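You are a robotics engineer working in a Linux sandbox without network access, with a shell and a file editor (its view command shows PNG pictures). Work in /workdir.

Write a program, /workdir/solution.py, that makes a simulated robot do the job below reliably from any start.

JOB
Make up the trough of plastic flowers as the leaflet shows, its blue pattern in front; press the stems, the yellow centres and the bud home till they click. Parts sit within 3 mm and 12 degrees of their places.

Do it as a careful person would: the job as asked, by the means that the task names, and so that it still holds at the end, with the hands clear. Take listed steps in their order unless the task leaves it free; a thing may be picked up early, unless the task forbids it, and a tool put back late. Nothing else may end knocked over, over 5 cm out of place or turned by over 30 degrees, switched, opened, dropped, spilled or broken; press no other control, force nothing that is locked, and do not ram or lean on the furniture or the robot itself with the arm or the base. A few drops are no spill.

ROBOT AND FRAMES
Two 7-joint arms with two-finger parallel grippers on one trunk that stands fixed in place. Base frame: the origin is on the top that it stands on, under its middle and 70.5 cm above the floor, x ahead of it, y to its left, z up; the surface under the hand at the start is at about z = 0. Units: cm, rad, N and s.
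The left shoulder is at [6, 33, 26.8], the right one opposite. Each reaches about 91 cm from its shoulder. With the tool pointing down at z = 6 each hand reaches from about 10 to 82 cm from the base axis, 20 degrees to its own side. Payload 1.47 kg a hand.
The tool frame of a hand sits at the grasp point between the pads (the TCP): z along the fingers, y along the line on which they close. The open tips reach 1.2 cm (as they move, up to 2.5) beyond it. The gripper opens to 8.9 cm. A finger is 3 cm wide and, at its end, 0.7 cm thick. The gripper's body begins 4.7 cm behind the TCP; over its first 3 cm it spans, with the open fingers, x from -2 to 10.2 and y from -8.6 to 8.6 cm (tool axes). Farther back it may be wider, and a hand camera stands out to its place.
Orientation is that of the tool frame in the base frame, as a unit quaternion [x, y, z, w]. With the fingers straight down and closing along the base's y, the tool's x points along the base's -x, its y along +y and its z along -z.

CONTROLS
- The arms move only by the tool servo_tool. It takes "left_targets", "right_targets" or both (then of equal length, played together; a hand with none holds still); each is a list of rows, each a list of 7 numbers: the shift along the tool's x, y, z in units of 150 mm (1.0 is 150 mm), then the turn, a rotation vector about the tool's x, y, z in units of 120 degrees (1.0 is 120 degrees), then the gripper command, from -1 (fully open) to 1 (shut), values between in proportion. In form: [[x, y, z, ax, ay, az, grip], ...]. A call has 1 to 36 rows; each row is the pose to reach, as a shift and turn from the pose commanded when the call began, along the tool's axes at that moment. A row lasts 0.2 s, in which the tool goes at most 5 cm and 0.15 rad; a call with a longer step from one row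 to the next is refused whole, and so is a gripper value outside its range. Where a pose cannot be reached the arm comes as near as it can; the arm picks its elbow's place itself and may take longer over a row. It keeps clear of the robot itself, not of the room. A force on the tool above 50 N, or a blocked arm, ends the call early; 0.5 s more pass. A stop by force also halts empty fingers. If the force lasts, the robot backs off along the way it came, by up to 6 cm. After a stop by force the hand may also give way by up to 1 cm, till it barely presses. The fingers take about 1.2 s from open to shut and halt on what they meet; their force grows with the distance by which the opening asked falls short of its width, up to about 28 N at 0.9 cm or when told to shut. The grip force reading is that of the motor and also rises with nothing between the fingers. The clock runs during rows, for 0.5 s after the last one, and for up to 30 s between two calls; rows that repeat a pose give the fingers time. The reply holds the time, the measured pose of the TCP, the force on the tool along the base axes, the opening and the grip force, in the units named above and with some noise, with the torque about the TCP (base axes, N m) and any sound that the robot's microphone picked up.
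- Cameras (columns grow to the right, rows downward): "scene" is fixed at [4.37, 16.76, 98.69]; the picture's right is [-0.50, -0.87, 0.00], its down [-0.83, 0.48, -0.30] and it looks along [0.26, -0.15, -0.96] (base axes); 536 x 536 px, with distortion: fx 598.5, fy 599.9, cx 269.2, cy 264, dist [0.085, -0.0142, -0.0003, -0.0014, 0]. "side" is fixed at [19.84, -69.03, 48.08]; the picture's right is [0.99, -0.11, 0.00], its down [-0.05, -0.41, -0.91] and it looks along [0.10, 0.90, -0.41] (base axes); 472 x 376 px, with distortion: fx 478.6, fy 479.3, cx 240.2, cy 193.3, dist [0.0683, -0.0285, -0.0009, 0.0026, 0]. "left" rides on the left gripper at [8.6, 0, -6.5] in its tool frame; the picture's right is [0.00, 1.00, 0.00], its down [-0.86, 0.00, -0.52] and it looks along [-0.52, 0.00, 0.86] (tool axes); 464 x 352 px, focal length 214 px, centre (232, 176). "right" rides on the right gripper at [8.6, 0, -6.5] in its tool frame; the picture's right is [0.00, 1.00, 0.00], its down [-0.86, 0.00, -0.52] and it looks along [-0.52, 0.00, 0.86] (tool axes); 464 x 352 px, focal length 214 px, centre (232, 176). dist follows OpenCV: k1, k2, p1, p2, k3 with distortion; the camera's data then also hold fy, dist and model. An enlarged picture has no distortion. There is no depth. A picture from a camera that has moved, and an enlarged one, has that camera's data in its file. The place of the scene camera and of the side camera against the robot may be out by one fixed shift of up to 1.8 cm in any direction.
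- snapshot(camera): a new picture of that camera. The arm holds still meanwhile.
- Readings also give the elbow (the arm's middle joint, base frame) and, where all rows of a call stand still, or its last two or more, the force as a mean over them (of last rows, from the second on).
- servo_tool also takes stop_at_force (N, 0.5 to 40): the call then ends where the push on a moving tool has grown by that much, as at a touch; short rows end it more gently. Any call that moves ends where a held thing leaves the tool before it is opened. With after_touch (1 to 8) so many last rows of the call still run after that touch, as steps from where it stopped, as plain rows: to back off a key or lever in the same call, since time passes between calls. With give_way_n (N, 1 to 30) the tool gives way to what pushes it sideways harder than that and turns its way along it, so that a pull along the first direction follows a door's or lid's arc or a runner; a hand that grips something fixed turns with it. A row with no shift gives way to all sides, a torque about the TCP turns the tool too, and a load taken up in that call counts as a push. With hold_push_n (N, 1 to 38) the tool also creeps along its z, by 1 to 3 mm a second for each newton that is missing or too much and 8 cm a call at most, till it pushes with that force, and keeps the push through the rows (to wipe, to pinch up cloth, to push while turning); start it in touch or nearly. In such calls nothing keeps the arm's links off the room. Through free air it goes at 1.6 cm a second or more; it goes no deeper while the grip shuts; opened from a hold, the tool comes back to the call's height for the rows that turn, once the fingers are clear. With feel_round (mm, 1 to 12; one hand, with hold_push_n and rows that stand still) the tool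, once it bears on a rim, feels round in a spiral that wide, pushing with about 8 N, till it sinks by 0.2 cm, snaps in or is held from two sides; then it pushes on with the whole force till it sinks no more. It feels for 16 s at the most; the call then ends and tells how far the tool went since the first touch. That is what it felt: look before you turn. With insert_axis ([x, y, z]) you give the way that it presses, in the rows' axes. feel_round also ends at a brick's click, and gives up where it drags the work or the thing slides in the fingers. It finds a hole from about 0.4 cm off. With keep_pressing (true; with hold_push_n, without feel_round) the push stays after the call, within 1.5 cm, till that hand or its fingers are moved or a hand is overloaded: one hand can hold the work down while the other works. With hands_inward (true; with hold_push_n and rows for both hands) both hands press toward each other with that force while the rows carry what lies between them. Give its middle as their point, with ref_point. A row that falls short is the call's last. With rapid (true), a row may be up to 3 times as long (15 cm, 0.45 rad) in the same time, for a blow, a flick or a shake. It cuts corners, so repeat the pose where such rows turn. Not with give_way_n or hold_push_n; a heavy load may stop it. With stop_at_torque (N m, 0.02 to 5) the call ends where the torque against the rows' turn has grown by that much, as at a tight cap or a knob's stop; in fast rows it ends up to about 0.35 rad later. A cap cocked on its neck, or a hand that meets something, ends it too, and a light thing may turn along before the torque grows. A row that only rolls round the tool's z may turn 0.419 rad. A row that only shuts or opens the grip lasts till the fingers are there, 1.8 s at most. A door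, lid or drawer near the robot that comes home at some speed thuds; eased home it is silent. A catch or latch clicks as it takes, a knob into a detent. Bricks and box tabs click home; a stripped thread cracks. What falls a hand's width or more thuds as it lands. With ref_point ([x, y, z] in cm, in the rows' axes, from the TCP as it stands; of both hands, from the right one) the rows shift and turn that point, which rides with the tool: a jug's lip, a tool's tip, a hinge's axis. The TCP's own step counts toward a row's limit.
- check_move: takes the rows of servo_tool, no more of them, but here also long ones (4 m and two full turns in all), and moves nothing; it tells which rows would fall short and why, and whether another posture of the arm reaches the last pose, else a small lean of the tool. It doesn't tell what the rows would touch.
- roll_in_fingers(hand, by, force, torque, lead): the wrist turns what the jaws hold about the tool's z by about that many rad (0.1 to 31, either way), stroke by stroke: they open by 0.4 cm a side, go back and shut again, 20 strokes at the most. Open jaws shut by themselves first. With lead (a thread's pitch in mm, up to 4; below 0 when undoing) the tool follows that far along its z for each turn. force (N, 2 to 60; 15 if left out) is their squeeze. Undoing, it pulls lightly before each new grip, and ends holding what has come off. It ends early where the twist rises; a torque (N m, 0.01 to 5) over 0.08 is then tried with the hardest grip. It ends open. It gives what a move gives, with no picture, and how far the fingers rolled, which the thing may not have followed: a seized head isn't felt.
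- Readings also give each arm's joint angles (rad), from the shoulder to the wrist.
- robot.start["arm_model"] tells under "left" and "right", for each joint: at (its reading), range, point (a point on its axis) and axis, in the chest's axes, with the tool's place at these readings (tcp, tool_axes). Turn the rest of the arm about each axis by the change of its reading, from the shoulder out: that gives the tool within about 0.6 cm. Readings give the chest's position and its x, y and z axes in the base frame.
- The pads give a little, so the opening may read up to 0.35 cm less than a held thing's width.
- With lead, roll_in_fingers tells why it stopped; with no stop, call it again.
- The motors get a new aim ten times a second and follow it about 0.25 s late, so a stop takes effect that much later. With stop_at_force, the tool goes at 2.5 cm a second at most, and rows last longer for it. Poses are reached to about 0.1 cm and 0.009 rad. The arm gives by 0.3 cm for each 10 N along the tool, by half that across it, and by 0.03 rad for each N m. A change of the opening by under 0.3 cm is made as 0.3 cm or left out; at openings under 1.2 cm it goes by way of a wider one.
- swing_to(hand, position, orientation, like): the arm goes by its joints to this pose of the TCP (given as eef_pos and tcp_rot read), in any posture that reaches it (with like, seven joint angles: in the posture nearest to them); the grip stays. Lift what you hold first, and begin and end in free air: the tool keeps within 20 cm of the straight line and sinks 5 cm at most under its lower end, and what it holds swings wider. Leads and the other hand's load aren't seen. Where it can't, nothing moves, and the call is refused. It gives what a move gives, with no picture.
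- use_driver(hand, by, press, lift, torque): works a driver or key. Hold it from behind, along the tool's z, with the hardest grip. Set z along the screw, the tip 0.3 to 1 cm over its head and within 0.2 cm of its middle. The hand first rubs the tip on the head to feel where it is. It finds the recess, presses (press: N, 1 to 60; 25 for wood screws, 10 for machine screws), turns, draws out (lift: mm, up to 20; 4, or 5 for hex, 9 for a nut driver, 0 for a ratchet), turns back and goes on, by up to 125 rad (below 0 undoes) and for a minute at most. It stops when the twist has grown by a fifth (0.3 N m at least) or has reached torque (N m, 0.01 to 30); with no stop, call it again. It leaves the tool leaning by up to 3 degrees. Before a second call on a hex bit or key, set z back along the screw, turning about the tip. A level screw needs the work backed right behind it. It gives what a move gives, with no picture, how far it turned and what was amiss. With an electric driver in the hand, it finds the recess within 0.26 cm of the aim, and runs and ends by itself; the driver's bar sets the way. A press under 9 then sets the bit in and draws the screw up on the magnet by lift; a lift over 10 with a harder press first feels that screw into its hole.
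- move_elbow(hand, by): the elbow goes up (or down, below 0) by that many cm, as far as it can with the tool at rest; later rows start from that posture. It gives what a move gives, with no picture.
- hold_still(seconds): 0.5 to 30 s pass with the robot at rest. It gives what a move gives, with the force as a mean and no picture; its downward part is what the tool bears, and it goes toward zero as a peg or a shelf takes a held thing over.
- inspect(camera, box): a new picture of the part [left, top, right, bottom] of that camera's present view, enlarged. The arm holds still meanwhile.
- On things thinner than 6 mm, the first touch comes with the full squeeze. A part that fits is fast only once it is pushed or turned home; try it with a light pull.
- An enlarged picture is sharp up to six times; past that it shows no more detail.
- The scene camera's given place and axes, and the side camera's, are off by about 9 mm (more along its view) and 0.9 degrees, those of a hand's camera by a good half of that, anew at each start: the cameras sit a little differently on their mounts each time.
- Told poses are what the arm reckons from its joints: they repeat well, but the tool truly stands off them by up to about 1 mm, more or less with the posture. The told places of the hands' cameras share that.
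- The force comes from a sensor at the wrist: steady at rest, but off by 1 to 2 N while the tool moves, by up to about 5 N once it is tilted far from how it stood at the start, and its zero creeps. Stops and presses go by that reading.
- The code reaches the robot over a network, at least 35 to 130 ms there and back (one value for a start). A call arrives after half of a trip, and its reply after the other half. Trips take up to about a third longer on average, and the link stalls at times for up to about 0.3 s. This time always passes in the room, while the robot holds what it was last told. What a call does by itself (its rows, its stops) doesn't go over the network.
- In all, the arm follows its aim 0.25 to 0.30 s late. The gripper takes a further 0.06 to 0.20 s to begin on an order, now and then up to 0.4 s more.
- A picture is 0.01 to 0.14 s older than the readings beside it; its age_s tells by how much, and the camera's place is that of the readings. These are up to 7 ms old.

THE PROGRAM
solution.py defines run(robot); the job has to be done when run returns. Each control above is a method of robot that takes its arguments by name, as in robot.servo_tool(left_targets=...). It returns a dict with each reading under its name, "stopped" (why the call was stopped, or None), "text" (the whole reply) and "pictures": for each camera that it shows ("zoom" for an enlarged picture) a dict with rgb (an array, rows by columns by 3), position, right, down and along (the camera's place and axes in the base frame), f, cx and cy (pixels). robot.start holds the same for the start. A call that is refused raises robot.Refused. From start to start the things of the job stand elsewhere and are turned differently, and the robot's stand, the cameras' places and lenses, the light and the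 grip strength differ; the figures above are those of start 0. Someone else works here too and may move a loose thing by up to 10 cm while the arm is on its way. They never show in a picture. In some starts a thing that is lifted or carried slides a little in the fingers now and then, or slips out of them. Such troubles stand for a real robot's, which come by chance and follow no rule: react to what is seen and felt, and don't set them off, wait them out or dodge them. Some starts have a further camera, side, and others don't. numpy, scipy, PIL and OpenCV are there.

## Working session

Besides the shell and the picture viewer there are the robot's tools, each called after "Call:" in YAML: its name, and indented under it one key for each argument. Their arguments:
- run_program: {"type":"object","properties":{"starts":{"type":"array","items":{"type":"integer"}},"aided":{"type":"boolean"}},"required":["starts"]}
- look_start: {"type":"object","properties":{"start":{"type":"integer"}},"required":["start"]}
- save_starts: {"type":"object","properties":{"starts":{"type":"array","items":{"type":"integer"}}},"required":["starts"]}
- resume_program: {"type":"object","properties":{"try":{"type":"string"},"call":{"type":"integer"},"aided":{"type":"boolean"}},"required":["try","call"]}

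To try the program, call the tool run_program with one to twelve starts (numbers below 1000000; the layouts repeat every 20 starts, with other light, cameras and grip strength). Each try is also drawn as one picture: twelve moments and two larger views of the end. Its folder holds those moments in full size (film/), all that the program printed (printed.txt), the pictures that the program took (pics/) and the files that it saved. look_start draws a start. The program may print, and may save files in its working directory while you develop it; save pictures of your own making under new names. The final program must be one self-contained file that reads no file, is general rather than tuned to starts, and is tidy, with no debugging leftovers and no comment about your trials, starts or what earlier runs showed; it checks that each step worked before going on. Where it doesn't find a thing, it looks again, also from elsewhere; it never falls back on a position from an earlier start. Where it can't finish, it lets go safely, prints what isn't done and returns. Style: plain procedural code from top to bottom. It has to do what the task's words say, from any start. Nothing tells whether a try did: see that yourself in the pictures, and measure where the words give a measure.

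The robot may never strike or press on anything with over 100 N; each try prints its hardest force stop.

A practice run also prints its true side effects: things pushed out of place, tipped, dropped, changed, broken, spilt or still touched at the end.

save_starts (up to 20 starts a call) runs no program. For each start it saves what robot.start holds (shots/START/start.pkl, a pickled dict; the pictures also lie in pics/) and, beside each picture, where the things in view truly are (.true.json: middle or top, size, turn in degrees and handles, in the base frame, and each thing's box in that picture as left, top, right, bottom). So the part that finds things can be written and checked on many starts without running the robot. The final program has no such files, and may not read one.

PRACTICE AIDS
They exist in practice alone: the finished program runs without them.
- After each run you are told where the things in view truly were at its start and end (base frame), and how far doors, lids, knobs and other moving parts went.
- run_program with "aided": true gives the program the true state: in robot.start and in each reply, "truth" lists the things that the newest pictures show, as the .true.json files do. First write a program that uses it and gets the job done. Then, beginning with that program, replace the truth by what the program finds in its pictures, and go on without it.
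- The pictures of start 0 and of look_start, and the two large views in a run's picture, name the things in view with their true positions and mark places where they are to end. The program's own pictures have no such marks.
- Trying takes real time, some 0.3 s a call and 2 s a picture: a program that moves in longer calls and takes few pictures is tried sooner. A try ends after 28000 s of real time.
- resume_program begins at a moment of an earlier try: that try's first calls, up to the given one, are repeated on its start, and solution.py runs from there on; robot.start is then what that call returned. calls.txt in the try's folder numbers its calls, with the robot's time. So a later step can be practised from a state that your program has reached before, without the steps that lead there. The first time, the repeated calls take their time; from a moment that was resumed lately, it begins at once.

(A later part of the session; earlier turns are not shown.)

```bash
cd /workdir && cat src/70_handle.py
```

```text
# ---------------------------------------------------------------- close looks

def move_things(things, old, new):
    step = new @ inv(old)
    for thing in things:
        thing['pose'] = step @ thing['pose']


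def vantages(hand, points, colour, ignored):
    """Two shifts of the hand from which its camera sees the points well and from different sides."""
    start, load = tool(hand), ARMS[hand]['load']
    around, middle = surroundings(hand, all_but()), points.mean(0)
    across = unit(start[:3, 1] * [1, 1, 0])
    shifts = np.array([a * across + b * np.cross(across, UP) + c * UP for a, b, c in product(range(-9, 10, 3), range(-12, 13, 4), (0, 3, 7))])
    shifts = shifts[hand_room([shifted(start, by) for by in shifts], carried_balls(hand), around, 1.5) > 1.2]
    things = [thing for thing in all_but(*ignored) if np.linalg.norm(middle_of(thing) - middle) < 28]
    others, twins = points_of(things), points_of([thing for thing in things if thing['colour'] == colour])
    held = np.zeros((0, 3)) if load is None else carry(start @ load['grasp'], SHAPES[load['kind']]['cloud'])
    scores, sights = [], []
    for by in shifts:
        view = view_from(hand, shifted(start, by))
        lens = eye(view)[:3, 3]
        seen = in_sight(view, points, np.vstack([others, held + by, lens + 0.4 * (twins - lens)])) & within(view, pixels(view, points)[0], 25)
        scores.append(seen.mean() - 0.012 * abs(np.linalg.norm(middle - lens) - 13) - 0.006 * np.linalg.norm(by))
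        sights.append(unit(middle - lens))
    pairs = sorted(combinations(np.argsort(scores)[-60:], 2),
                   key=lambda pair: -sum(scores[k] for k in pair) - 1.2 * min(np.linalg.norm(sights[pair[0]] - sights[pair[1]]), 0.55))
    free = cache(lambda k: can_glide(hand, [shifted(start, shifts[k]), start], around))
    return next(([shifts[k] for k in pair] for pair in pairs if all(map(free, pair))), [np.zeros(3)])


def look_round(hand, points, colour, ignored=(), margin=1.2, watched=None):
    """Enlarged views of the points from two sides; the hand comes back to where it was."""
    start, views = tool(hand), []
    watched = points if watched is None else watched
    for by in vantages(hand, watched[::len(watched) // 60 + 1], colour, ignored):
        if views and not can_glide(hand, [shifted(start, by)], surroundings(hand, all_but())):
            glide(hand, start, pace=2)
        glide(hand, shifted(start, by), pace=2)
        check_grip(hand)
        views.append(look(hand, points, margin))
    glide(hand, start, pace=2)
    return views


def go_over(thing):
    """Bring a hand to hang near a thing, from where its camera can look at it; returns the hand."""
    middle, choices = middle_of(thing), []
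    inward = unit((NOW['bench'][:3, 3] - middle) * [1, 1, 0])
    arounds = {hand: surroundings(hand, all_but(), parked=True) for hand in HANDS}
    for hand, (aside, rise), yaw in product(HANDS, ((0, 8), (5, 8), (0, 14), (9, 12), (10, 22)), range(0, 360, 30)):
        pose = shifted(downward(yaw), middle + aside * inward + rise * UP)
        if hand_room([pose], carried_balls(hand), arounds[hand])[0] > IN_THE_CLEAR:
            cost = min([99, *best_postures(hand, [pose], arounds[hand])[1]]) + NOW['chance'].uniform(0, NOW['whim'])
            choices.append((cost + (aside + rise) / 2 + 3 * is_parked(hand), hand, pose))
    for _, hand, pose in sorted(choices, key=lambda choice: choice[0])[:3]:
        if go_to(hand, [pose], None if ARMS[hand]['load'] else 6):
            return hand
    raise Trouble(f"no hand can get over the {thing['colour']} {thing['kind']}")


def examine(hand, thing):
    """Measure a loose part closely where it was last seen, and make sure that it is still there."""
    kind, colour, form = thing['kind'], thing['colour'], SHAPES[thing['kind']]
    points = points_of([thing])[:-1]
    points = points[points[:, 2] > ground(points) - 0.1]
    views = look_round(hand, points, colour, [thing])
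    blind, others = without(views, colour, thing)
    if kind in RODS and tilt(thing['pose']) < 20:
        pose, share = fit(form, colour, thing['pose'], blind, others, doubt=(0.3, 0.3, 0.2, 2, 2, 15), reaches=(0.5, 0.3, 0.2, 0.12, 0.08))
    elif points[:, 2].min() > BOARD_TOP + SOIL + 1:
        pose, share = fit(form, colour, thing['pose'], views, others, doubt=(0.2, 0.2, 0.2, 5, 5, 15), reaches=NEAR, any_edge=True)
    else:
        pose, share = settled(kind, colour, thing['pose'], blind, others)
        if share < 0.85 or kind == 'centre':
            pose, share = max((pose, share), identify([kind], colour, middle_of(thing), blind, others)[1:], key=lambda result: result[1])
    note('examine', thing, pose, share, blind)
    if share < 0.6:
        forget(thing)
        raise Trouble(f'the {colour} {kind} is not where it was')
    thing.update(pose=pose, examined=True)


def sits_well(hand, thing):
    """Look at a part that has been put in its place, and tell whether it is well within the leaflet's limits."""
    kind, colour, hole = thing['kind'], thing['colour'], thing['hole']
    goal, entry = seat(kind, hole)
    views, others = look_round(hand, points_of([thing])[:-1], colour, [thing]), points_of(all_but(thing))
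    pose, share = on_stem(kind, colour, hole, views, others, [0], [0])
    if share < 0.8:
        other, found = on_stem(kind, colour, hole, views, others, np.arange(0, entry + 0.6, 0.5), range(0, SHAPES[kind]['period'], 15))
        pose, share = (other, found) if found > share + 0.08 else (pose, share)
    note('examine', thing, pose, share, views)
    if share < 0.5:
        forget(thing)
        raise Lost(f'the {colour} {kind} is not in its place')
    off = inv(goal) @ pose
    note('seat', dict(thing, pose=pose), goal)
    well = abs(off[2, 3]) < 0.3 + 0.2 * (kind in CLICKING) and tilt(off) < 10 and abs(wrapped(heading(off), SHAPES[kind]['period'])) < 9
    thing['pose'] = goal if well else pose
    return well


def measure_holes(hand, hole):
    """Bring the trough's pose up to date from the rings round its empty holes, above all this one."""
    trough = the_trough()
    guess, empty = trough['pose'], [k for k in range(len(HOLES)) if not seated(k)]
    ring = level_grid(carry(guess, HOLES[hole])[:2], (1.1, 1.1), 0.55, guess[2, 3] + SOIL + 0.4).reshape(-1, 3)
    views = look_round(hand, carry(guess, HOLES[empty]), None, margin=2.8, watched=ring)
    seen = [(view, k, spot) for view in views for k, spot in ring_spots(view, guess) if k in empty]
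    if hole not in [k for _, k, _ in seen]:
        raise Trouble('the hole in the trough was not found')

    def misses(x):
        pose = nudged(guess, np.r_[x[:3], 0, 0, x[3]])
        gaps = [(pixels(view, carry(pose, HOLES[k]))[0] - spot) / view['f'] * (1500 if k == hole else 400) for view, k, spot in seen]
        return np.r_[np.ravel(gaps), x / [2, 2, 0.1, 0.02]]

    solved = least_squares(misses, np.zeros(4), loss='soft_l1')
    note('holes', trough, nudged(guess, np.r_[solved.x[:3], 0, 0, solved.x[3]]), abs(solved.fun).max(), views)
    move_things([trough, *seated()], guess, nudged(guess, np.r_[solved.x[:2], 0, 0, 0, solved.x[3]]))


def measure_pin(hand, hole):
    """Bring the pose of this hole's stem, and of what is on it, up to date from the pin at its top."""
    stem = seated(hole)[0]
    form = SHAPES[stem['kind']]
    top = frame(form['height'] * UP)
    pin = carry(stem['pose'] @ top, np.linspace(0, -2, 12)[:, None] * UP)
    views, others = without(look_round(hand, pin, 'green', [stem], margin=2.2), 'green', stem)
    pose, share = fit(form, 'green', stem['pose'], views, others, doubt=(0.3, 0.3, 0.15, 0.2, 0.2, 0.01), pivot=top,
                      reaches=(0.5, 0.3, 0.2, 0.12, 0.08))
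    note('pin', stem, pose, share, views)
    if share < 0.4:
        raise Trouble('the top of the stem was not found')
    move_things(seated(hole), np.eye(4), frame(((pose - stem['pose']) @ top)[:3, 3] * [1, 1, 0]))


def held_shapes(hand):
    """The held part's shape, which the grip squashes a little if it is a leaf; and the same with only those edges that tell how it sits.

    Of a stem, the pin is in the fingers' shade, and the long edges look the same however far it has slid.
    """
    load = ARMS[hand]['load']
    kind, form = load['kind'], SHAPES[load['kind']]
    squash = np.clip(opening(hand) / load['width'], 0.7, 1) if kind == 'leaf' else 1
    points = carry(inv(load['taken']) @ frame(axes=np.diag([1, squash, 1])) @ load['taken'], form['points'])
    ends = form['points'][form['edges'], 2] * (kind in RODS)
    lit = ends.min(1) < GRIPS[kind][0]
    return [dict(form, points=points, edges=form['edges'][keep], beside=form['beside'][keep]) for keep in (lit, lit & (np.ptp(ends, axis=1) < 0.6))]


def measure_grasp(hand):
    """See how the part sits in the fingers now. It may have slid down or swivelled."""
    check_grip(hand)
    load = ARMS[hand]['load']
    kind, colour, taken = load['kind'], load['colour'], load['taken']
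    (form, telling), rod, down = held_shapes(hand), kind in RODS, -tool(hand)[2, :3] * [1, 0, 1]
    pivot = inv(taken) @ frame(carry(taken, GRIPS[kind][0] * UP)) @ turned('y', np.degrees(np.arctan2(down[0], down[2])))
    manner = {} if rod else dict(stretch=0.02, any_edge=True)

    def seen(guesses, doubt):
        """The best fit, its share of the outline that is in sight, and its share of all the outline."""
        view = look(hand, np.vstack([carry(tool(hand) @ guess, form['points']) for guess in guesses]))
        blind, fits = in_tool(blind_to(view, [thing for thing in all_but() if thing['colour'] == colour])), []
        for guess in guesses:
            swivel_shows = not rod or in_sight(blind, carry(guess, form['points'][form['points'][:, 2] < 0.1])).mean() > 0.7
            pose = fit(form, colour, guess, [blind], doubt=np.multiply(doubt, [1, 1, 1, 1, 1 if swivel_shows else 0.03, 1]),
                       pivot=pivot, reaches=(0.7, 0.5) * rod + NEAR[rod:], **manner)[0]
            fits.append([pose] + [fit(telling, colour, pose, [each], doubt=[0.001] * 6, reaches=NEAR[-2:], **manner)[1] for each in (blind, in_tool(view))])
        best = max(fits, key=lambda result: result[2])
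        note('grasp', dict(load, pose=load['grasp']), best[0], best[1], [blind], form, best[2])
        return best

    sideways = 0.03 if kind in CLICKING else 0.1
    grasp, share, whole = seen([taken], (0.03, sideways, 0.1, 0.5, 3, 3) if rod else (0.01, sideways, 0.1, 0.5, 0.3, 8))
    if share < (0.75 if rod else 0.85) or rod and apart(grasp, taken)[0] > 0.25:
        drops = np.arange(-1.4, 6, 0.7) if kind in RODS[:3] else np.arange(0, 0.9 if rod else 1.7, 0.4)
        slides = product(drops, (0, -7, 7) if rod else (0, -15, 15, -30, 30, -50, 50))
        other = seen([taken @ pivot @ frame(drop * UP) @ turned('y', swivel) @ inv(pivot) for drop, swivel in slides],
                     (0.1, sideways, 0.3, 0.5, 4 if rod else 10, 8))
        if other[2] > whole + (0.12 if rod else 0.07) and other[1] > 0.75:
            grasp, share, load['taken'] = other[0], other[1], other[0]
    if share < (0.25 if rod else 0.5):
        raise Trouble(f'the {colour} {kind} is not in the fingers as it should be')
    load['grasp'] = grasp if share > (0.5 if rod else 0.7) else taken
    if rod:
        load['taken'] = load['grasp']


def measure_ring(hand, hole):
    """See the hole from just over it, past the held stem, so that the camera's errors are the same for both."""
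    trough = the_trough()
    ring = carry(trough['pose'], HOLES[hole])
    view = look(hand, ring[None], 2.8)
    for k, spot in ring_spots(view, trough['pose']):
        ray = eye(view)[:3, :3] @ np.r_[(spot - view['centre']) / view['f'], 1]
        seen = eye(view)[:3, 3] + ray * (ring[2] - eye(view)[2, 3]) / ray[2]
        if k == hole and np.linalg.norm(seen - ring) < 0.8:
            note('ring', seen - ring)
            move_things([trough, *seated()], frame(ring), frame(seen))


# ---------------------------------------------------------------- picking up and putting in place

def rise_clear(hand):
    """Go straight up till the hand and what it holds are in the clear."""
    rises = np.arange(0, 21.)
    room = hand_room([shifted(tool(hand), rise * UP) for rise in rises], carried_balls(hand), surroundings(hand, all_but()), IN_THE_CLEAR)
    rise = rises[room.argmax()]
    if rise:
        slide(hand, min(rise, 2) * UP, pace=0.5, stop_at_force=15)
    if rise > 2:
        slide(hand, (rise - 2) * UP, pace=1.0)


def hover(hand, poses, gap=None):
    """Go to the first of the poses that lead to a stance. A stance that the robot then declines is left out of later plans."""
    reached = go_to(hand, poses, gap)
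    if not reached:
        NOW['shunned'][roughly(hand, poses[-1])] += 99
    return reached


def pick_up(plan, goal):
    """Take a part as planned, or as a close look at it shows to be better; returns the plan that was followed."""
    thing, near = plan['thing'], None
    for _ in range(6):
        hand, hold, (pose, *way) = plan['hand'], plan['hold'], plan['way']
        if (hand == near and apart(tool(hand), way[-1])[1] < 35 and can_glide(hand, way[-1:], surroundings(hand, all_but()), 0.6)
                and in_reach(hand, [*way[::-1], pose])):
            break
        near = hand if hover(hand, [*way[::-1], pose], hold['open']) else None
        if near and thing['kind'] == 'trough':
            measure_holes(hand, 1)
        elif near:
            examine(hand, thing)
        plan = choose_plan(thing, goal, near)
        if not plan:
            raise Trouble(f"there is no hold for the {thing['colour']} {thing['kind']}")
    else:
        raise Trouble(f"no hold for the {thing['kind']} could be settled on")
    ARMS[hand]['gap'] = hold['open']
    glide(hand, way[-1], pace=2, rest=2)
    for stop, pace in [(stop, 0.5) for stop in way[:-1]] + [(shifted(pose, min(1, way[0][2, 3] - pose[2, 3]) * UP), 0.5), (pose, 0.2)]:
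        if glide(hand, stop, pace=pace, stop_at_force=5)['stopped'] and apart(tool(hand), pose)[0] > 0.25:
            NOW['shunned'][roughly(hand, pose)] += 8
            raise Trouble(f"the fingers met something on their way to the {thing['kind']}")
    if apart(tool(hand), pose)[0] > 0.4:
        NOW['shunned'][roughly(hand, pose)] += 99
        raise Trouble(f"the {hand} hand fell short of the {thing['kind']}")
    set_gap(hand, 0 if thing['kind'] in CLICKING else hold['width'] - 0.55)
    for firm in (4, 2):
        if NOW['read'][hand + '_grasp_force'] <= firm and ARMS[hand]['gap']:
            set_gap(hand, ARMS[hand]['gap'] - 0.35)
    if in_trough(thing):
        doubt_flowers()
    grasp = centred(thing['kind'], inv(tool(hand)) @ thing['pose'])[0]
    note('grip', hand, plan, thing)
    thing.update(grasp=grasp, taken=grasp, handy=False, examined=False, width=hold['width'], open=hold['open'])
    ARMS[hand]['load'] = thing
    for stop in way:
        glide(hand, stop, pace=0.5, stop_at_force=15)
    (check_grip if thing['kind'] == 'trough' else measure_grasp)(hand)
    rise_clear(hand)
    return plan


def carry_over(hand, options):
    """Bring what the hand holds to hang over the best of these stances, and return that stance."""
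    load, around = ARMS[hand]['load'], surroundings(hand, all_but())
    for _ in range(4):
        way = best_stance(hand, load, options, around, {})[1]
        if not way:
            break
        poses = [shifted(way[0], rise * UP) for rise in np.arange(0, way[1][2, 3] - way[0][2, 3] + 4.1)]
        if hover(hand, [poses[hand_room(poses, carried_balls(hand), around, IN_THE_CLEAR).argmax()], *way[::-1]]):
            return way[0]
    raise Trouble(f"the {load['kind']} cannot be brought to its place in this hold")


def let_go(hand):
    """Open as far as there is room for, up to the opening that went round the part."""
    load, around = ARMS[hand]['load'], surroundings(hand, all_but())
    gaps = np.linspace(load['open'], load['width'] + LET_GO, 4)
    load['pose'] = tool(hand) @ load['grasp']
    set_gap(hand, next((gap for gap in gaps if hand_room([tool(hand)], hand_balls(gap), around)[0] > 0.2), gaps[-1]))
    ARMS[hand]['load'] = None


def put_down(hand, goal=None):
    """Put what the hand holds at the goal; with none, on a free spot, upright if the hold allows."""
    load, around = ARMS[hand]['load'], surroundings(hand, all_but())
    kind = load['kind']
    pose = carry_over(hand, resting_stances(load, free_spots(load), around) if goal is None else seating_stances(load, goal, around, 0))
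    glide(hand, shifted(pose, UP), pace=0.5, stop_at_force=4)
    glide(hand, shifted(pose, -0.1 * UP), pace=0.1, stop_at_force=2.5)
    check_grip(hand)
    if tool(hand)[2, 3] - pose[2, 3] > 0.7:
        raise Trouble(f'something is in the way where the {kind} was to be put down')
    let_go(hand)
    if goal is not None:
        load['pose'] = goal
    elif tilt(load['pose']) < (45 if kind in CLICKING else 100):
        load['pose'] = resting(kind, frame(load['pose'][:3, 3]) @ turned('z', heading(load['pose'])))
    note('down', hand, load)
    rise_clear(hand)


def thread(hand, final, entry, pokes):
    """Lower the held part over its pin or into its hole, which it meets at the height entry above the final pose.

    Where it catches, it is lifted a little and tried again slightly aside. Returns whether it is so far on that it finds its own way.
    """
    kind, along = ARMS[hand]['load']['kind'], unit(np.cross(final[:3, 1], UP))
    height, well_on = entry + 0.5, entry - (PIN + 0.9 if kind == 'leaf' else 1.0)
    for a, b in pokes:
        aim = shifted(final, (0.14 if height > entry else 0.07) * (a * along + b * np.cross(along, UP)))
        glide(hand, shifted(aim, height * UP), pace=0.5, stop_at_force=5, rest=2)
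        for depth, pace, push in ((max(height - 1.3, 0), 0.1, 4.5 if kind in CLICKING else 3), (0, 0.25, 7 if kind in CLICKING else 3)):
            if tool(hand)[2, 3] - final[2, 3] > depth + 0.1 and glide(hand, shifted(aim, depth * UP), pace=pace, stop_at_force=push)['stopped']:
                break
        left = tool(hand)[2, 3] - final[2, 3]
        note('thread', hand, (a, b), left, entry, aim)
        if left < np.clip(entry - 0.4, 0.15, 0.35) or (left if kind in RODS else max(left, height - 0.5)) < well_on or not gripping(hand):
            return True
        height = left + 0.5
        slide(hand, 0.5 * UP)
    return False


def push_home(hand):
    """Push straight down in short steps, against the arm's sideways give, till there is a click; returns whether there was."""
    start, before, clicks = tool(hand), force(hand)[2], NOW['clicks']
    for steps in range(16):
        if NOW['clicks'] > clicks or force(hand)[2] - before > HARDEST_PUSH or start[2, 3] - tool(hand)[2, 3] > 1.0:
            break
        slide(hand, (start - tool(hand))[:3, 3] * [0.8, 0.8, 0] - 0.28 * UP)
    note('push', hand, start, before, steps, NOW['clicks'] > clicks)
    for _ in range(3):
        if force(hand)[2] - before > 4:
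            slide(hand, (start - tool(hand))[:3, 3] * [1, 1, 0] + 0.055 * (force(hand)[2] - before) * UP)
    return NOW['clicks'] > clicks


def press(thing):
    """Press a stem, a centre or the bud with the shut finger tips till it clicks, or has thrice not given way any further."""
    head = frame(-SHAPES['centre']['height'] * UP)
    top = frame(carry(thing['pose'], SHAPES[thing['kind']]['height'] * UP)) @ head
    hold = dict(kind='centre', grasp=frame(tip_reach(0) * UP) @ inv(downward(0)) @ head, width=0.3, open=0.3)
    plans = []
    for hand in HANDS:
        around = surroundings(hand, all_but(thing), parked=True)
        cost, way = best_stance(hand, hold, taking_stances(hold, top, around), around, {})
        plans.append((cost + 4 * is_parked(hand), hand, way))
    _, hand, way = min(plans, key=lambda plan: plan[0])
    if not way:
        raise Trouble(f"no hand can get on top of the {thing['kind']}")
    pose = way[0]
    if not hover(hand, [shifted(pose, 3 * UP), pose], 0):
        raise Trouble(f"the {hand} hand cannot get on top of the {thing['kind']}")
    for rise, pace in ((0.9, 0.5), (-1.0, 0.15)):
        if glide(hand, shifted(pose, rise * UP), pace=pace, stop_at_force=3)['stopped']:
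            break
    touch = tool(hand)[2, 3] - pose[2, 3]
    note('touch', round(touch, 2), force(hand))
    if -0.6 < touch < (FOOT_DEPTH if thing['kind'] in RODS else 0.6):
        thing['presses'] += touch < 0.3
        thing['home'] = push_home(hand) or thing['presses'] > 2
    slide(hand, 4 * UP, pace=1.0)
    if touch <= -0.6:
        forget(thing)
        raise Lost(f"the {thing['kind']} is not in its place")
    if not thing['home']:
        raise Trouble(f"the {thing['kind']} has not clicked home")
    thing['pose'] = seat(thing['kind'], thing['hole'])[0]
```

```bash
cd /workdir && cat src/80_job.py src/50_survey.py
```

```text
# ---------------------------------------------------------------- the job

# Where to try a part that does not go on: steps aside from its aim.
POKES = ((0, 0), (1, 0), (-1, 0), (0, 1), (0, -1), (1, 1), (-1, -1), (1, -1), (-1, 1), (2, 0), (-2, 0))
MOST_FAILURES = 7


def holding_hand():
    return next((hand for hand in HANDS if ARMS[hand]['load'] is not None), None)


def line_up(hand, hole):
    """Bring the held part in line with its seat; returns the tool's final pose, and how far above that the part meets its hole or pin."""
    load = ARMS[hand]['load']
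    goal, entry = seat(load['kind'], hole)
    options = seating_stances(load, goal, surroundings(hand, all_but()), GRIPS[load['kind']][4] + 0.3)
    options = [(cost + apart(pose, tool(hand))[1] / 3, pose) for cost, pose in options if apart(pose, tool(hand))[1] < 25]
    if not options:
        raise Trouble(f"the {load['kind']} has turned in the fingers")
    final = min(options, key=lambda option: option[0])[1]
    entry -= (final @ load['grasp'])[2, 3] - goal[2, 3]
    glide(hand, shifted(final, max(tool(hand)[2, 3] - final[2, 3], entry + 1.2) * UP), pace=1.0)
    return final, entry


def lower_on(hand, hole):
    """Measure the part and its hole or pin, and thread it. A stem swivels where it catches, so it is aimed anew for each try."""
    kind = ARMS[hand]['load']['kind']
    (measure_holes if kind in RODS else measure_pin)(hand, hole)
    measure_grasp(hand)
    final, entry = line_up(hand, hole)
    for pokes in [[poke] for poke in POKES[:1] + POKES[:5]] if kind in RODS else [POKES]:
        for height in (AIMING, 1.5) if kind in RODS else ():
            glide(hand, shifted(final, (entry + height) * UP), pace=0.5, stop_at_force=5)
            if height == AIMING:
                measure_ring(hand, hole)
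            measure_grasp(hand)
            final, entry = line_up(hand, hole)
        if thread(hand, final, entry, pokes):
            return
    raise Trouble(f'the {kind} does not go on')


def put_on(hand, hole):
    """Put what the hand holds in its seat and let go. A part that slips out over its seat is looked for there first."""
    load = ARMS[hand]['load']
    kind = load['kind']
    carry_over(hand, seating_stances(load, seat(kind, hole)[0], surroundings(hand, all_but()), GRIPS[kind][4] + 0.3))
    clicks = NOW['clicks']
    try:
        lower_on(hand, hole)
        let_go(hand)
    except Lost:
        THINGS.append(load)
    load.update(hole=hole, pose=seat(kind, hole)[0], presses=0, home=kind in CLICKING and NOW['clicks'] > clicks, done=False)
    rise_clear(hand)


def plans_for(parts, goal):
    """Plans to bring each of these parts toward the goal. If there are none, the parts are looked at closely first."""
    plans = [plan for plan in (choose_plan(thing, goal) for thing in parts) if plan]
    for thing in parts:
        if not plans and not thing.get('examined'):
            thing['examined'] = True
            examine(go_over(thing), thing)
            plans = [plan for plan in [choose_plan(thing, goal)] if plan]
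    return plans


def fetch(kind, colour, hole):
    """Pick up such a part and return the hand; or, if no hold suits the part's seat, put it on a free spot for a better one."""
    goal = seat(kind, hole)[0]
    plans = plans_for([thing for thing in loose_parts() if (thing['kind'], thing['colour']) == (kind, colour)], goal)
    if not plans:
        raise Trouble(f'no {colour} {kind} is in sight and within reach')
    # A part that lies high is in the way, and goes first.
    plan = pick_up(min(plans, key=lambda plan: plan['cost'] - 4 * middle_of(plan['thing'])[2]), goal)
    if not plan['direct']:
        put_down(plan['hand'])
    return holding_hand()


def bring_out(thing):
    """Move a part to a free spot while that can be done: a centre, to stand it up; any part that the flowers would put out of reach."""
    turn = max(k for k, line in enumerate(LEAFLET) if line[0] == thing['kind'])
    gone = [kind for kind, _, _ in LEAFLET[:turn] if kind != thing['kind']]
    while not thing.get('handy') and thing.setdefault('moves', 0) < 4:
        plans = plans_for([thing], None) if thing['kind'] == 'centre' and tilt(thing['pose']) > 30 else []
        if not plans or tilt(plans[0]['put'][0] @ plans[0]['hold']['grasp']) > 45:
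            then = [other for other in all_but(thing) if 'hole' in other or other['kind'] not in gone] + still_to_come(LEAFLET[:turn])
            thing['handy'] = bool(choose_plan(thing, None, others=then))
            plans = [] if thing['handy'] else plans or plans_for([thing], None)
        if not plans:
            return
        thing['moves'] += 1
        hand = pick_up(plans[0], None)['hand']
        put_down(hand)
        examine(hand, thing)


def fit_part(kind, colour, hole):
    """Do one line of the leaflet, or what is left of it. A part that sits badly counts as loose again, if a hand can get it."""
    hand = None
    if not in_place(kind, hole):
        hand = holding_hand() or fetch(kind, colour, hole)
        if not hand:
            return
        put_on(hand, hole)
    thing = in_place(kind, hole)
    if kind not in RODS and not sits_well(hand or go_over(thing), thing):
        if choose_plan(thing, None):
            del thing['hole']
            raise Trouble(f'the {colour} {kind} does not sit as it should')
        print(f'The {colour} {kind} of hole {hole + 1} may not sit as it should, and no hand can get at it.')
    if kind in CLICKING and not thing['home']:
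        press(thing)
    thing['done'] = True


def take_stock():
    """Look over the whole bench anew: drop what is no longer where it was, and search for what is missing."""
    views = []
    for hand in HANDS[::-1]:
        places = go_to_lookouts(hand)
        if ARMS[hand]['load'] is None:
            set_gap(hand, WIDEST)
        for x, y in places:
            glide(hand, lookout(hand, x, y))
            views.append(look(hand, half_of_bench(hand, x), 0))
    trough = the_trough()
    pose, score = find_trough(views, points_of(seated()))
    pose = min((pose, pose @ turned('z', 180)), key=lambda twin: apart(twin, trough['pose'])[1])
    note('trough', pose[:3, 3], heading(pose), score, trough['pose'][:3, 3])
    if score > 13 and np.dot(apart(pose, trough['pose']), [1, 0.15]) > 0.9:
        move_things([trough, *seated()], trough['pose'], pose)
    for thing in loose_parts():
        blind, others = without(views, thing['colour'], thing)
        share = fit(SHAPES[thing['kind']], thing['colour'], thing['pose'], blind, others, doubt=(0.1, 0.1, 0.1, 3, 3, 3), reaches=(0.3, 0.2))[1]
        if share < 0.35:
            note('gone', thing['kind'], thing['colour'], share)
            forget(thing)
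    known = len(THINGS)
    find_rods(views)
    find_parts(views)
    note('found', [(thing['kind'], thing['colour'], middle_of(thing), round(tilt(thing['pose']))) for thing in THINGS[known:]], missing())


def recover(line, failures):
    """Get clear after a setback and look the bench over. A part that is wanted stays in the hand for a second try."""
    for hand in HANDS:
        with suppress(Lost):
            check_grip(hand)
        rise_clear(hand)
    load = ARMS[holding_hand()]['load'] if holding_hand() else None
    keep = load and (load['kind'], load['colour']) == line[:2] and not in_place(line[0], line[2]) and (load['kind'] in RODS or failures % 2)
    if not keep or failures > 2:
        take_stock()
    if load and not keep:
        put_down(holding_hand())


def is_done(line):
    thing = in_place(line[0], line[2])
    return bool(thing and thing['done'])


def next_line(failures):
    """The first line of the leaflet that is not done, has not failed too often and has all that is under it done."""
    for k, line in enumerate(LEAFLET):
        if not is_done(line) and failures[line] < MOST_FAILURES and all(is_done(below) for below in LEAFLET[:k] if below[2] == line[2]):
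            return line
    return None


def follow_leaflet():
    """Work through the lines; after a setback, recover and take up the first line that is not done."""
    failures, rounds, upset = Counter(), Counter(), False
    while line := next_line(failures):
        rounds[line] += 1
        NOW['whim'] = 2. * max(failures[line] - 1, rounds[line] / 2 - 2, 0)
        try:
            if upset:
                recover(line, failures[line])
            upset = False
            if failures[line] < 3 and not holding_hand() and not in_place(line[0], line[2]):
                for thing in loose_parts():
                    if thing['kind'] not in RODS + line[:1]:
                        bring_out(thing)
            if next_line(failures) == line:
                fit_part(*line)
        except SETBACKS as trouble:
            note('TROUBLE', trouble)
            print(f'{line[1]} {line[0]}: {trouble}')
            failures[line] += 1
            upset = True
            if isinstance(trouble, Lost):
                doubt_flowers()
        failures[line] += rounds[line] > 2 * MOST_FAILURES


def face_trough():
    """Set the trough on the middle of the board with its blue pattern toward the robot, unless it stands about so."""
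    trough, usual = the_trough(), NOW['bench'] @ frame(BOARD_TOP * UP) @ turned('z', -90)
    if np.less(apart(trough['pose'], usual), (8, 20)).all():
        return
    others, rim = cKDTree(points_of(all_but(trough))), thinned(SHAPES['trough']['cloud'], 1)
    goal = max((shifted(usual, by) for by in level_grid((0, 0), (5, 5), 1, 0).reshape(-1, 3)),
               key=lambda pose: min(others.query(carry(pose, rim))[0].min(), 3) - 0.1 * apart(pose, usual)[0])
    plan = choose_plan(trough, goal)
    if not plan:
        raise Trouble('there is no hold for the trough')
    hand = pick_up(plan, goal)['hand']
    put_down(hand, goal)
    measure_holes(hand, 1)


def empty_hands():
    """Set down whatever is still held, on a free spot or else straight below."""
    for hand in HANDS:
        with suppress(*SETBACKS):
            check_grip(hand)
            rise_clear(hand)
            if ARMS[hand]['load'] is not None and ARMS[hand]['load']['kind'] != 'trough':
                put_down(hand)
        if ARMS[hand]['load'] is not None:
            for _ in range(5):
                if slide(hand, -10 * UP, pace=0.4, stop_at_force=3)['stopped']:
                    break
            let_go(hand)
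            slide(hand, 10 * UP, pace=1.0, stop_at_force=8)


def set_up():
    """Survey the bench and turn the trough to the front; anew, and from other places, if that fails."""
    for failures in range(5):
        NOW['whim'] = 2. * failures
        try:
            survey()
            if failures < 3:
                face_trough()
            break
        except SETBACKS as trouble:
            note('TROUBLE', trouble)
            print(f'setting up: {trouble}')
            empty_hands()
    else:
        raise Trouble('the things on the bench were not found')
    note('missing', missing())
    if missing():
        NOW['whim'] = 4.
        with suppress(*SETBACKS):
            take_stock()


def run(robot):
    for state in (NOW, ARMS, THINGS):
        state.clear()
    NOW.update(robot=robot, read=robot.start, settled=True, clicks=0, whim=0., shunned=Counter(), chance=np.random.default_rng(0))
    try:
        get_ready()
        set_up()
        follow_leaflet()
        empty_hands()
        for hand in HANDS:
            park(hand)
    except SETBACKS as trouble:
        print(f'Stopped: {trouble}.')
    for kind, colour, hole in LEAFLET:
        if not is_done((kind, colour, hole)):
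            print(f'Not done: the {colour} {kind} of hole {hole + 1}.')

# ---------------------------------------------------------------- finding the bench and the trough

def level_grid(middle, half, step, height):
    x, y = np.meshgrid(*(m + step * np.arange(-round(h / step), round(h / step) + 1) for m, h in zip(middle, half)), indexing='ij')
    return np.stack([x, y, np.full(x.shape, float(height))], -1)


def votes(view, colour, grid, others=(), zones=()):
    """For each point of a grid: 1 where the view shows the colour, -1 where not, 0 where hidden."""
    return (2 * sample(likeness(view, colour), pixels(view, grid)[0]) - 1) * in_sight(view, grid, others, zones)


def best_match(grid, layers, reach, yaws):
    """The level pose at which patterns, functions of x and y, best match their maps of votes."""
    step = grid[1, 0, 0] - grid[0, 0, 0]
    patch = level_grid((0, 0), (reach, reach), step, 0)
    best = (-np.inf, None)
    for yaw in yaws:
        x, y, _ = np.moveaxis(carry(turned('z', -yaw), patch), -1, 0)
        score = sum(cv2.filter2D(found.astype(np.float32), -1, pattern(x, y).astype(np.float32), borderType=cv2.BORDER_CONSTANT)
                    for found, pattern in layers) * step ** 2
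        if score.max() > best[0]:
            best = score.max(), frame(grid.reshape(-1, 3)[score.argmax()]) @ turned('z', yaw)
    return best


def find_bench(views):
    """The bench frame, from the wooden board's outline."""
    grid = level_grid((38, 10), (40, 65), 0.7, BOARD_TOP)
    wood = sum(votes(view, 'wood', grid) + 0.5 * sum(votes(view, colour, grid) + in_sight(view, grid) for colour in COLOURS)
               for view in views)

    def board(x, y):
        out = np.maximum(abs(x - 3) - 14.5, abs(y) - 27)
        return np.where(out < 0, np.where(out > -3, 1, 0.3), np.where(out < 3, -1, 0))

    score, pose = best_match(grid, [(np.clip(wood, -1, 1), board)], 37, range(-20, 21, 2))
    if score < 350:
        raise Trouble('the board was not found')
    return shifted(pose, -BOARD_TOP * UP)


def find_trough(views, others=()):
    """The trough's pose to about half a centimetre, from its rim and the rings round its holes."""
    grid = level_grid(NOW['bench'][:2, 3], (28, 36), 0.25, BOARD_TOP + SOIL)
    zones = on_bench(FURNITURE)
    wood = sum(votes(view, 'wood', grid + 0.3 * UP, others, zones) for view in views) / len(views)
    dark = sum(votes(view, 'dark', grid, others, zones) for view in views) / len(views)

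    def rim(x, y):
        out = np.maximum(abs(x) - 10.58, abs(y) - 3.92)
        return np.where(abs(out) < 0.22, -1.0, 0) + np.where((out < -0.5) & (out > -1.4), 0.5, 0)

    def rings(x, y):
        near = np.min([np.hypot(x - a, y - b) for a, b, _ in HOLES], axis=0)
        return np.where(near < 0.7, 2.0, 0) - np.where((near > 1) & (near < 1.4), 1.0, 0)

    score, pose = best_match(grid, [(wood, rim), (dark, rings)], 12, range(0, 360, 3))
    return shifted(pose, -SOIL * UP), score


def ring_spots(view, trough):
    """For each empty hole that the view shows, its number and its place in the picture."""
    radius = np.linalg.norm(level_grid((0, 0), (1.1, 1.1), 0.02, 0), axis=2)
    pattern = np.interp(radius, [0.48, 0.56, 0.6, 0.66, 0.76, 0.84], [0.3, 0.75, 0.75, 0.45, 0.45, 1]).astype(np.float32)
    found = []
    for k, hole in enumerate(carry(trough, HOLES)):
        grid = level_grid(hole[:2], (2.6, 2.6), 0.02, hole[2])
        light = sample(view['smooth'].mean(2), pixels(view, grid)[0])
        light = np.clip(light, 0.3 * np.median(light), 1.15 * np.median(light))
        score = cv2.matchTemplate(light, pattern, cv2.TM_CCOEFF_NORMED)
        middle = grid[55:-55, 55:-55].reshape(-1, 3)[score.argmax()]
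        if score.max() > 0.85 and in_sight(view, level_grid(middle[:2], (1, 1), 1, hole[2])).all():
            found.append((k, pixels(view, middle)[0]))
    return found


def measure_mount(hand, ring_views, finger_views):
    """Find how the camera truly sits on the hand; returns the trough's pose as this hand sees it.

    The rings, seen from places that differ by shifts alone, tell how the camera is turned;
    its own finger pads tell how it is shifted.
    """
    arm = ARMS[hand]
    guess = find_trough(ring_views)[0]
    seen = [(view, k, spot) for view in ring_views for k, spot in ring_spots(view, guess)]
    if len(seen) < 8:
        raise Trouble('the holes of the trough were not found')
    shift = np.zeros(3)

    def misses(x):
        arm['mount'] = nudged(frame(shift), np.r_[0, 0, 0, x[:3]])
        trough = nudged(guess, x[3:])
        return np.r_[np.ravel([(pixels(view, carry(trough, HOLES[k]))[0] - spot) / view['f'] * 3000 for view, k, spot in seen]),
                     x[:3] / 0.01, x[6:8] / 0.003]

    least_squares(misses, np.zeros(9), loss='cauchy')
    brightest = dict(in_tool(finger_views[0]), smooth=np.max([view['smooth'] for view in finger_views], axis=0), maps={})
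    form = pads(brightest['gap'])
    pose, share = max((fit(form, 'dark', frame(depth * LENS[:3, 2]), [brightest], doubt=(2, 2, 2, 0.01, 0.01, 0.01),
                           reaches=(reach, reach, 0.5, 0.4, 0.3, 0.2, 0.1, 0.06), fingers=False)
                       for depth in np.linspace(-2.1, 2.1, 7) for reach in (0.6, 1.3)), key=lambda result: result[1])
    if share < 0.5:
        raise Trouble(f'the {hand} camera does not make out its fingers')
    shift = -pose[:3, 3] @ LENS[:3, :3]
    solved = least_squares(misses, np.zeros(9), loss='cauchy').x
    misses(solved)
    return nudged(guess, solved[3:])


def lookout(hand, x, y, height=38.):
    """The tool pose from which the camera looks down on this place of the bench."""
    axes = downward(205 if hand == 'left' else 170, 18)
    return shifted(axes, carry(NOW['bench'], [x, y, height]) - carry(axes, LENS[:3, 3]))


def half_of_bench(hand, x):
    """Corners of the patch that a hand's camera searches from the lookouts at this x."""
    y = 15 if hand == 'left' else -15
    return carry(NOW['bench'], [[x + a, y + b, 0] for a in (-13, 15) for b in (-18, 18)])


def go_to_lookouts(hand):
    """Bring the hand to the first of four lookouts over its half of the bench, and list them."""
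    park(HANDS[hand == 'left'])
    side = 1 if hand == 'left' else -1
    for aside, whim in product((0, 6, 12, 18), sorted({min(NOW['whim'], 4), 0}, reverse=True)):
        dx, dy = NOW['chance'].uniform(-1, 1, 2) * whim
        places = [(x + dx, side * (y + aside) + dy) for x, y in ((-9, 2), (-9, 15), (7, 15), (7, 2))]
        poses = [lookout(hand, x, y) for x, y in places]
        if len(best_postures(hand, poses, surroundings(hand, all_but()))[0]) and go_to(hand, poses):
            return places
    raise Trouble(f'the {hand} hand cannot get over the bench')


def get_ready():
    """Find the bench in the first pictures and lift the hands clear of it."""
    start = NOW['read']
    read_arms(start)
    for hand in HANDS:
        ARMS[hand]['cast'] = colour_cast(start['pictures'][hand]['rgb'])
        ARMS[hand]['view'] = as_view(start['pictures'][hand], hand)
    NOW['bench'] = find_bench([as_view(start['pictures']['scene'])] + [ARMS[hand]['view'] for hand in HANDS])
    NOW['unknown'] = [(frame([3, 0, 0]), (18, 27, 10)), (frame([13.5, 0, 0]), (5, 14, 22))]
    choose_parking()
    for hand in HANDS:
        slide(hand, 8 * UP, pace=2)


def survey():
    """Look the bench over with each hand, measuring its camera's seat on the way, and find the trough and the parts."""
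    views, wholes = [], []
    for hand in HANDS[::-1]:
        places = go_to_lookouts(hand)
        order('hold_still', seconds=0.5)
        picture = order('snapshot', camera=hand)['pictures'][hand]
        ARMS[hand]['cast'] = colour_cast(picture['rgb'])
        wholes.append(as_view(picture, hand))
        NOW['bench'] = find_bench(wholes)
        trough = find_trough(wholes)[0]
        set_gap(hand, 5)
        ring_views, finger_views = [], []
        for x, y in places:
            glide(hand, lookout(hand, x, y))
            views.append(look(hand, half_of_bench(hand, x), 0))
            ring_views.append(look(hand, carry(trough, HOLES), 4))
            finger_views.append(look(hand, carry(tool(hand), [[1.5, 3.5, 2.4], [1.5, -3.5, 2.4], [-1.5, 0, 2.4]]), 0.8))
        trough = measure_mount(hand, ring_views, finger_views)
    board = fit(SHAPES['board'], 'wood', NOW['bench'], views + wholes, doubt=(2, 2, 0.01, 0.01, 0.01, 3), reaches=(2, 1.5, 1, 0.6, 0.4))[0]
    NOW['bench'] = board
    THINGS[:] = [dict(kind='trough', colour='grey', pose=frame([*trough[:2, 3], BOARD_TOP]) @ turned('z', heading(trough)))]
    find_rods(views + wholes)
    place_rack()
    NOW['unknown'] = []
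    find_parts(views)
```

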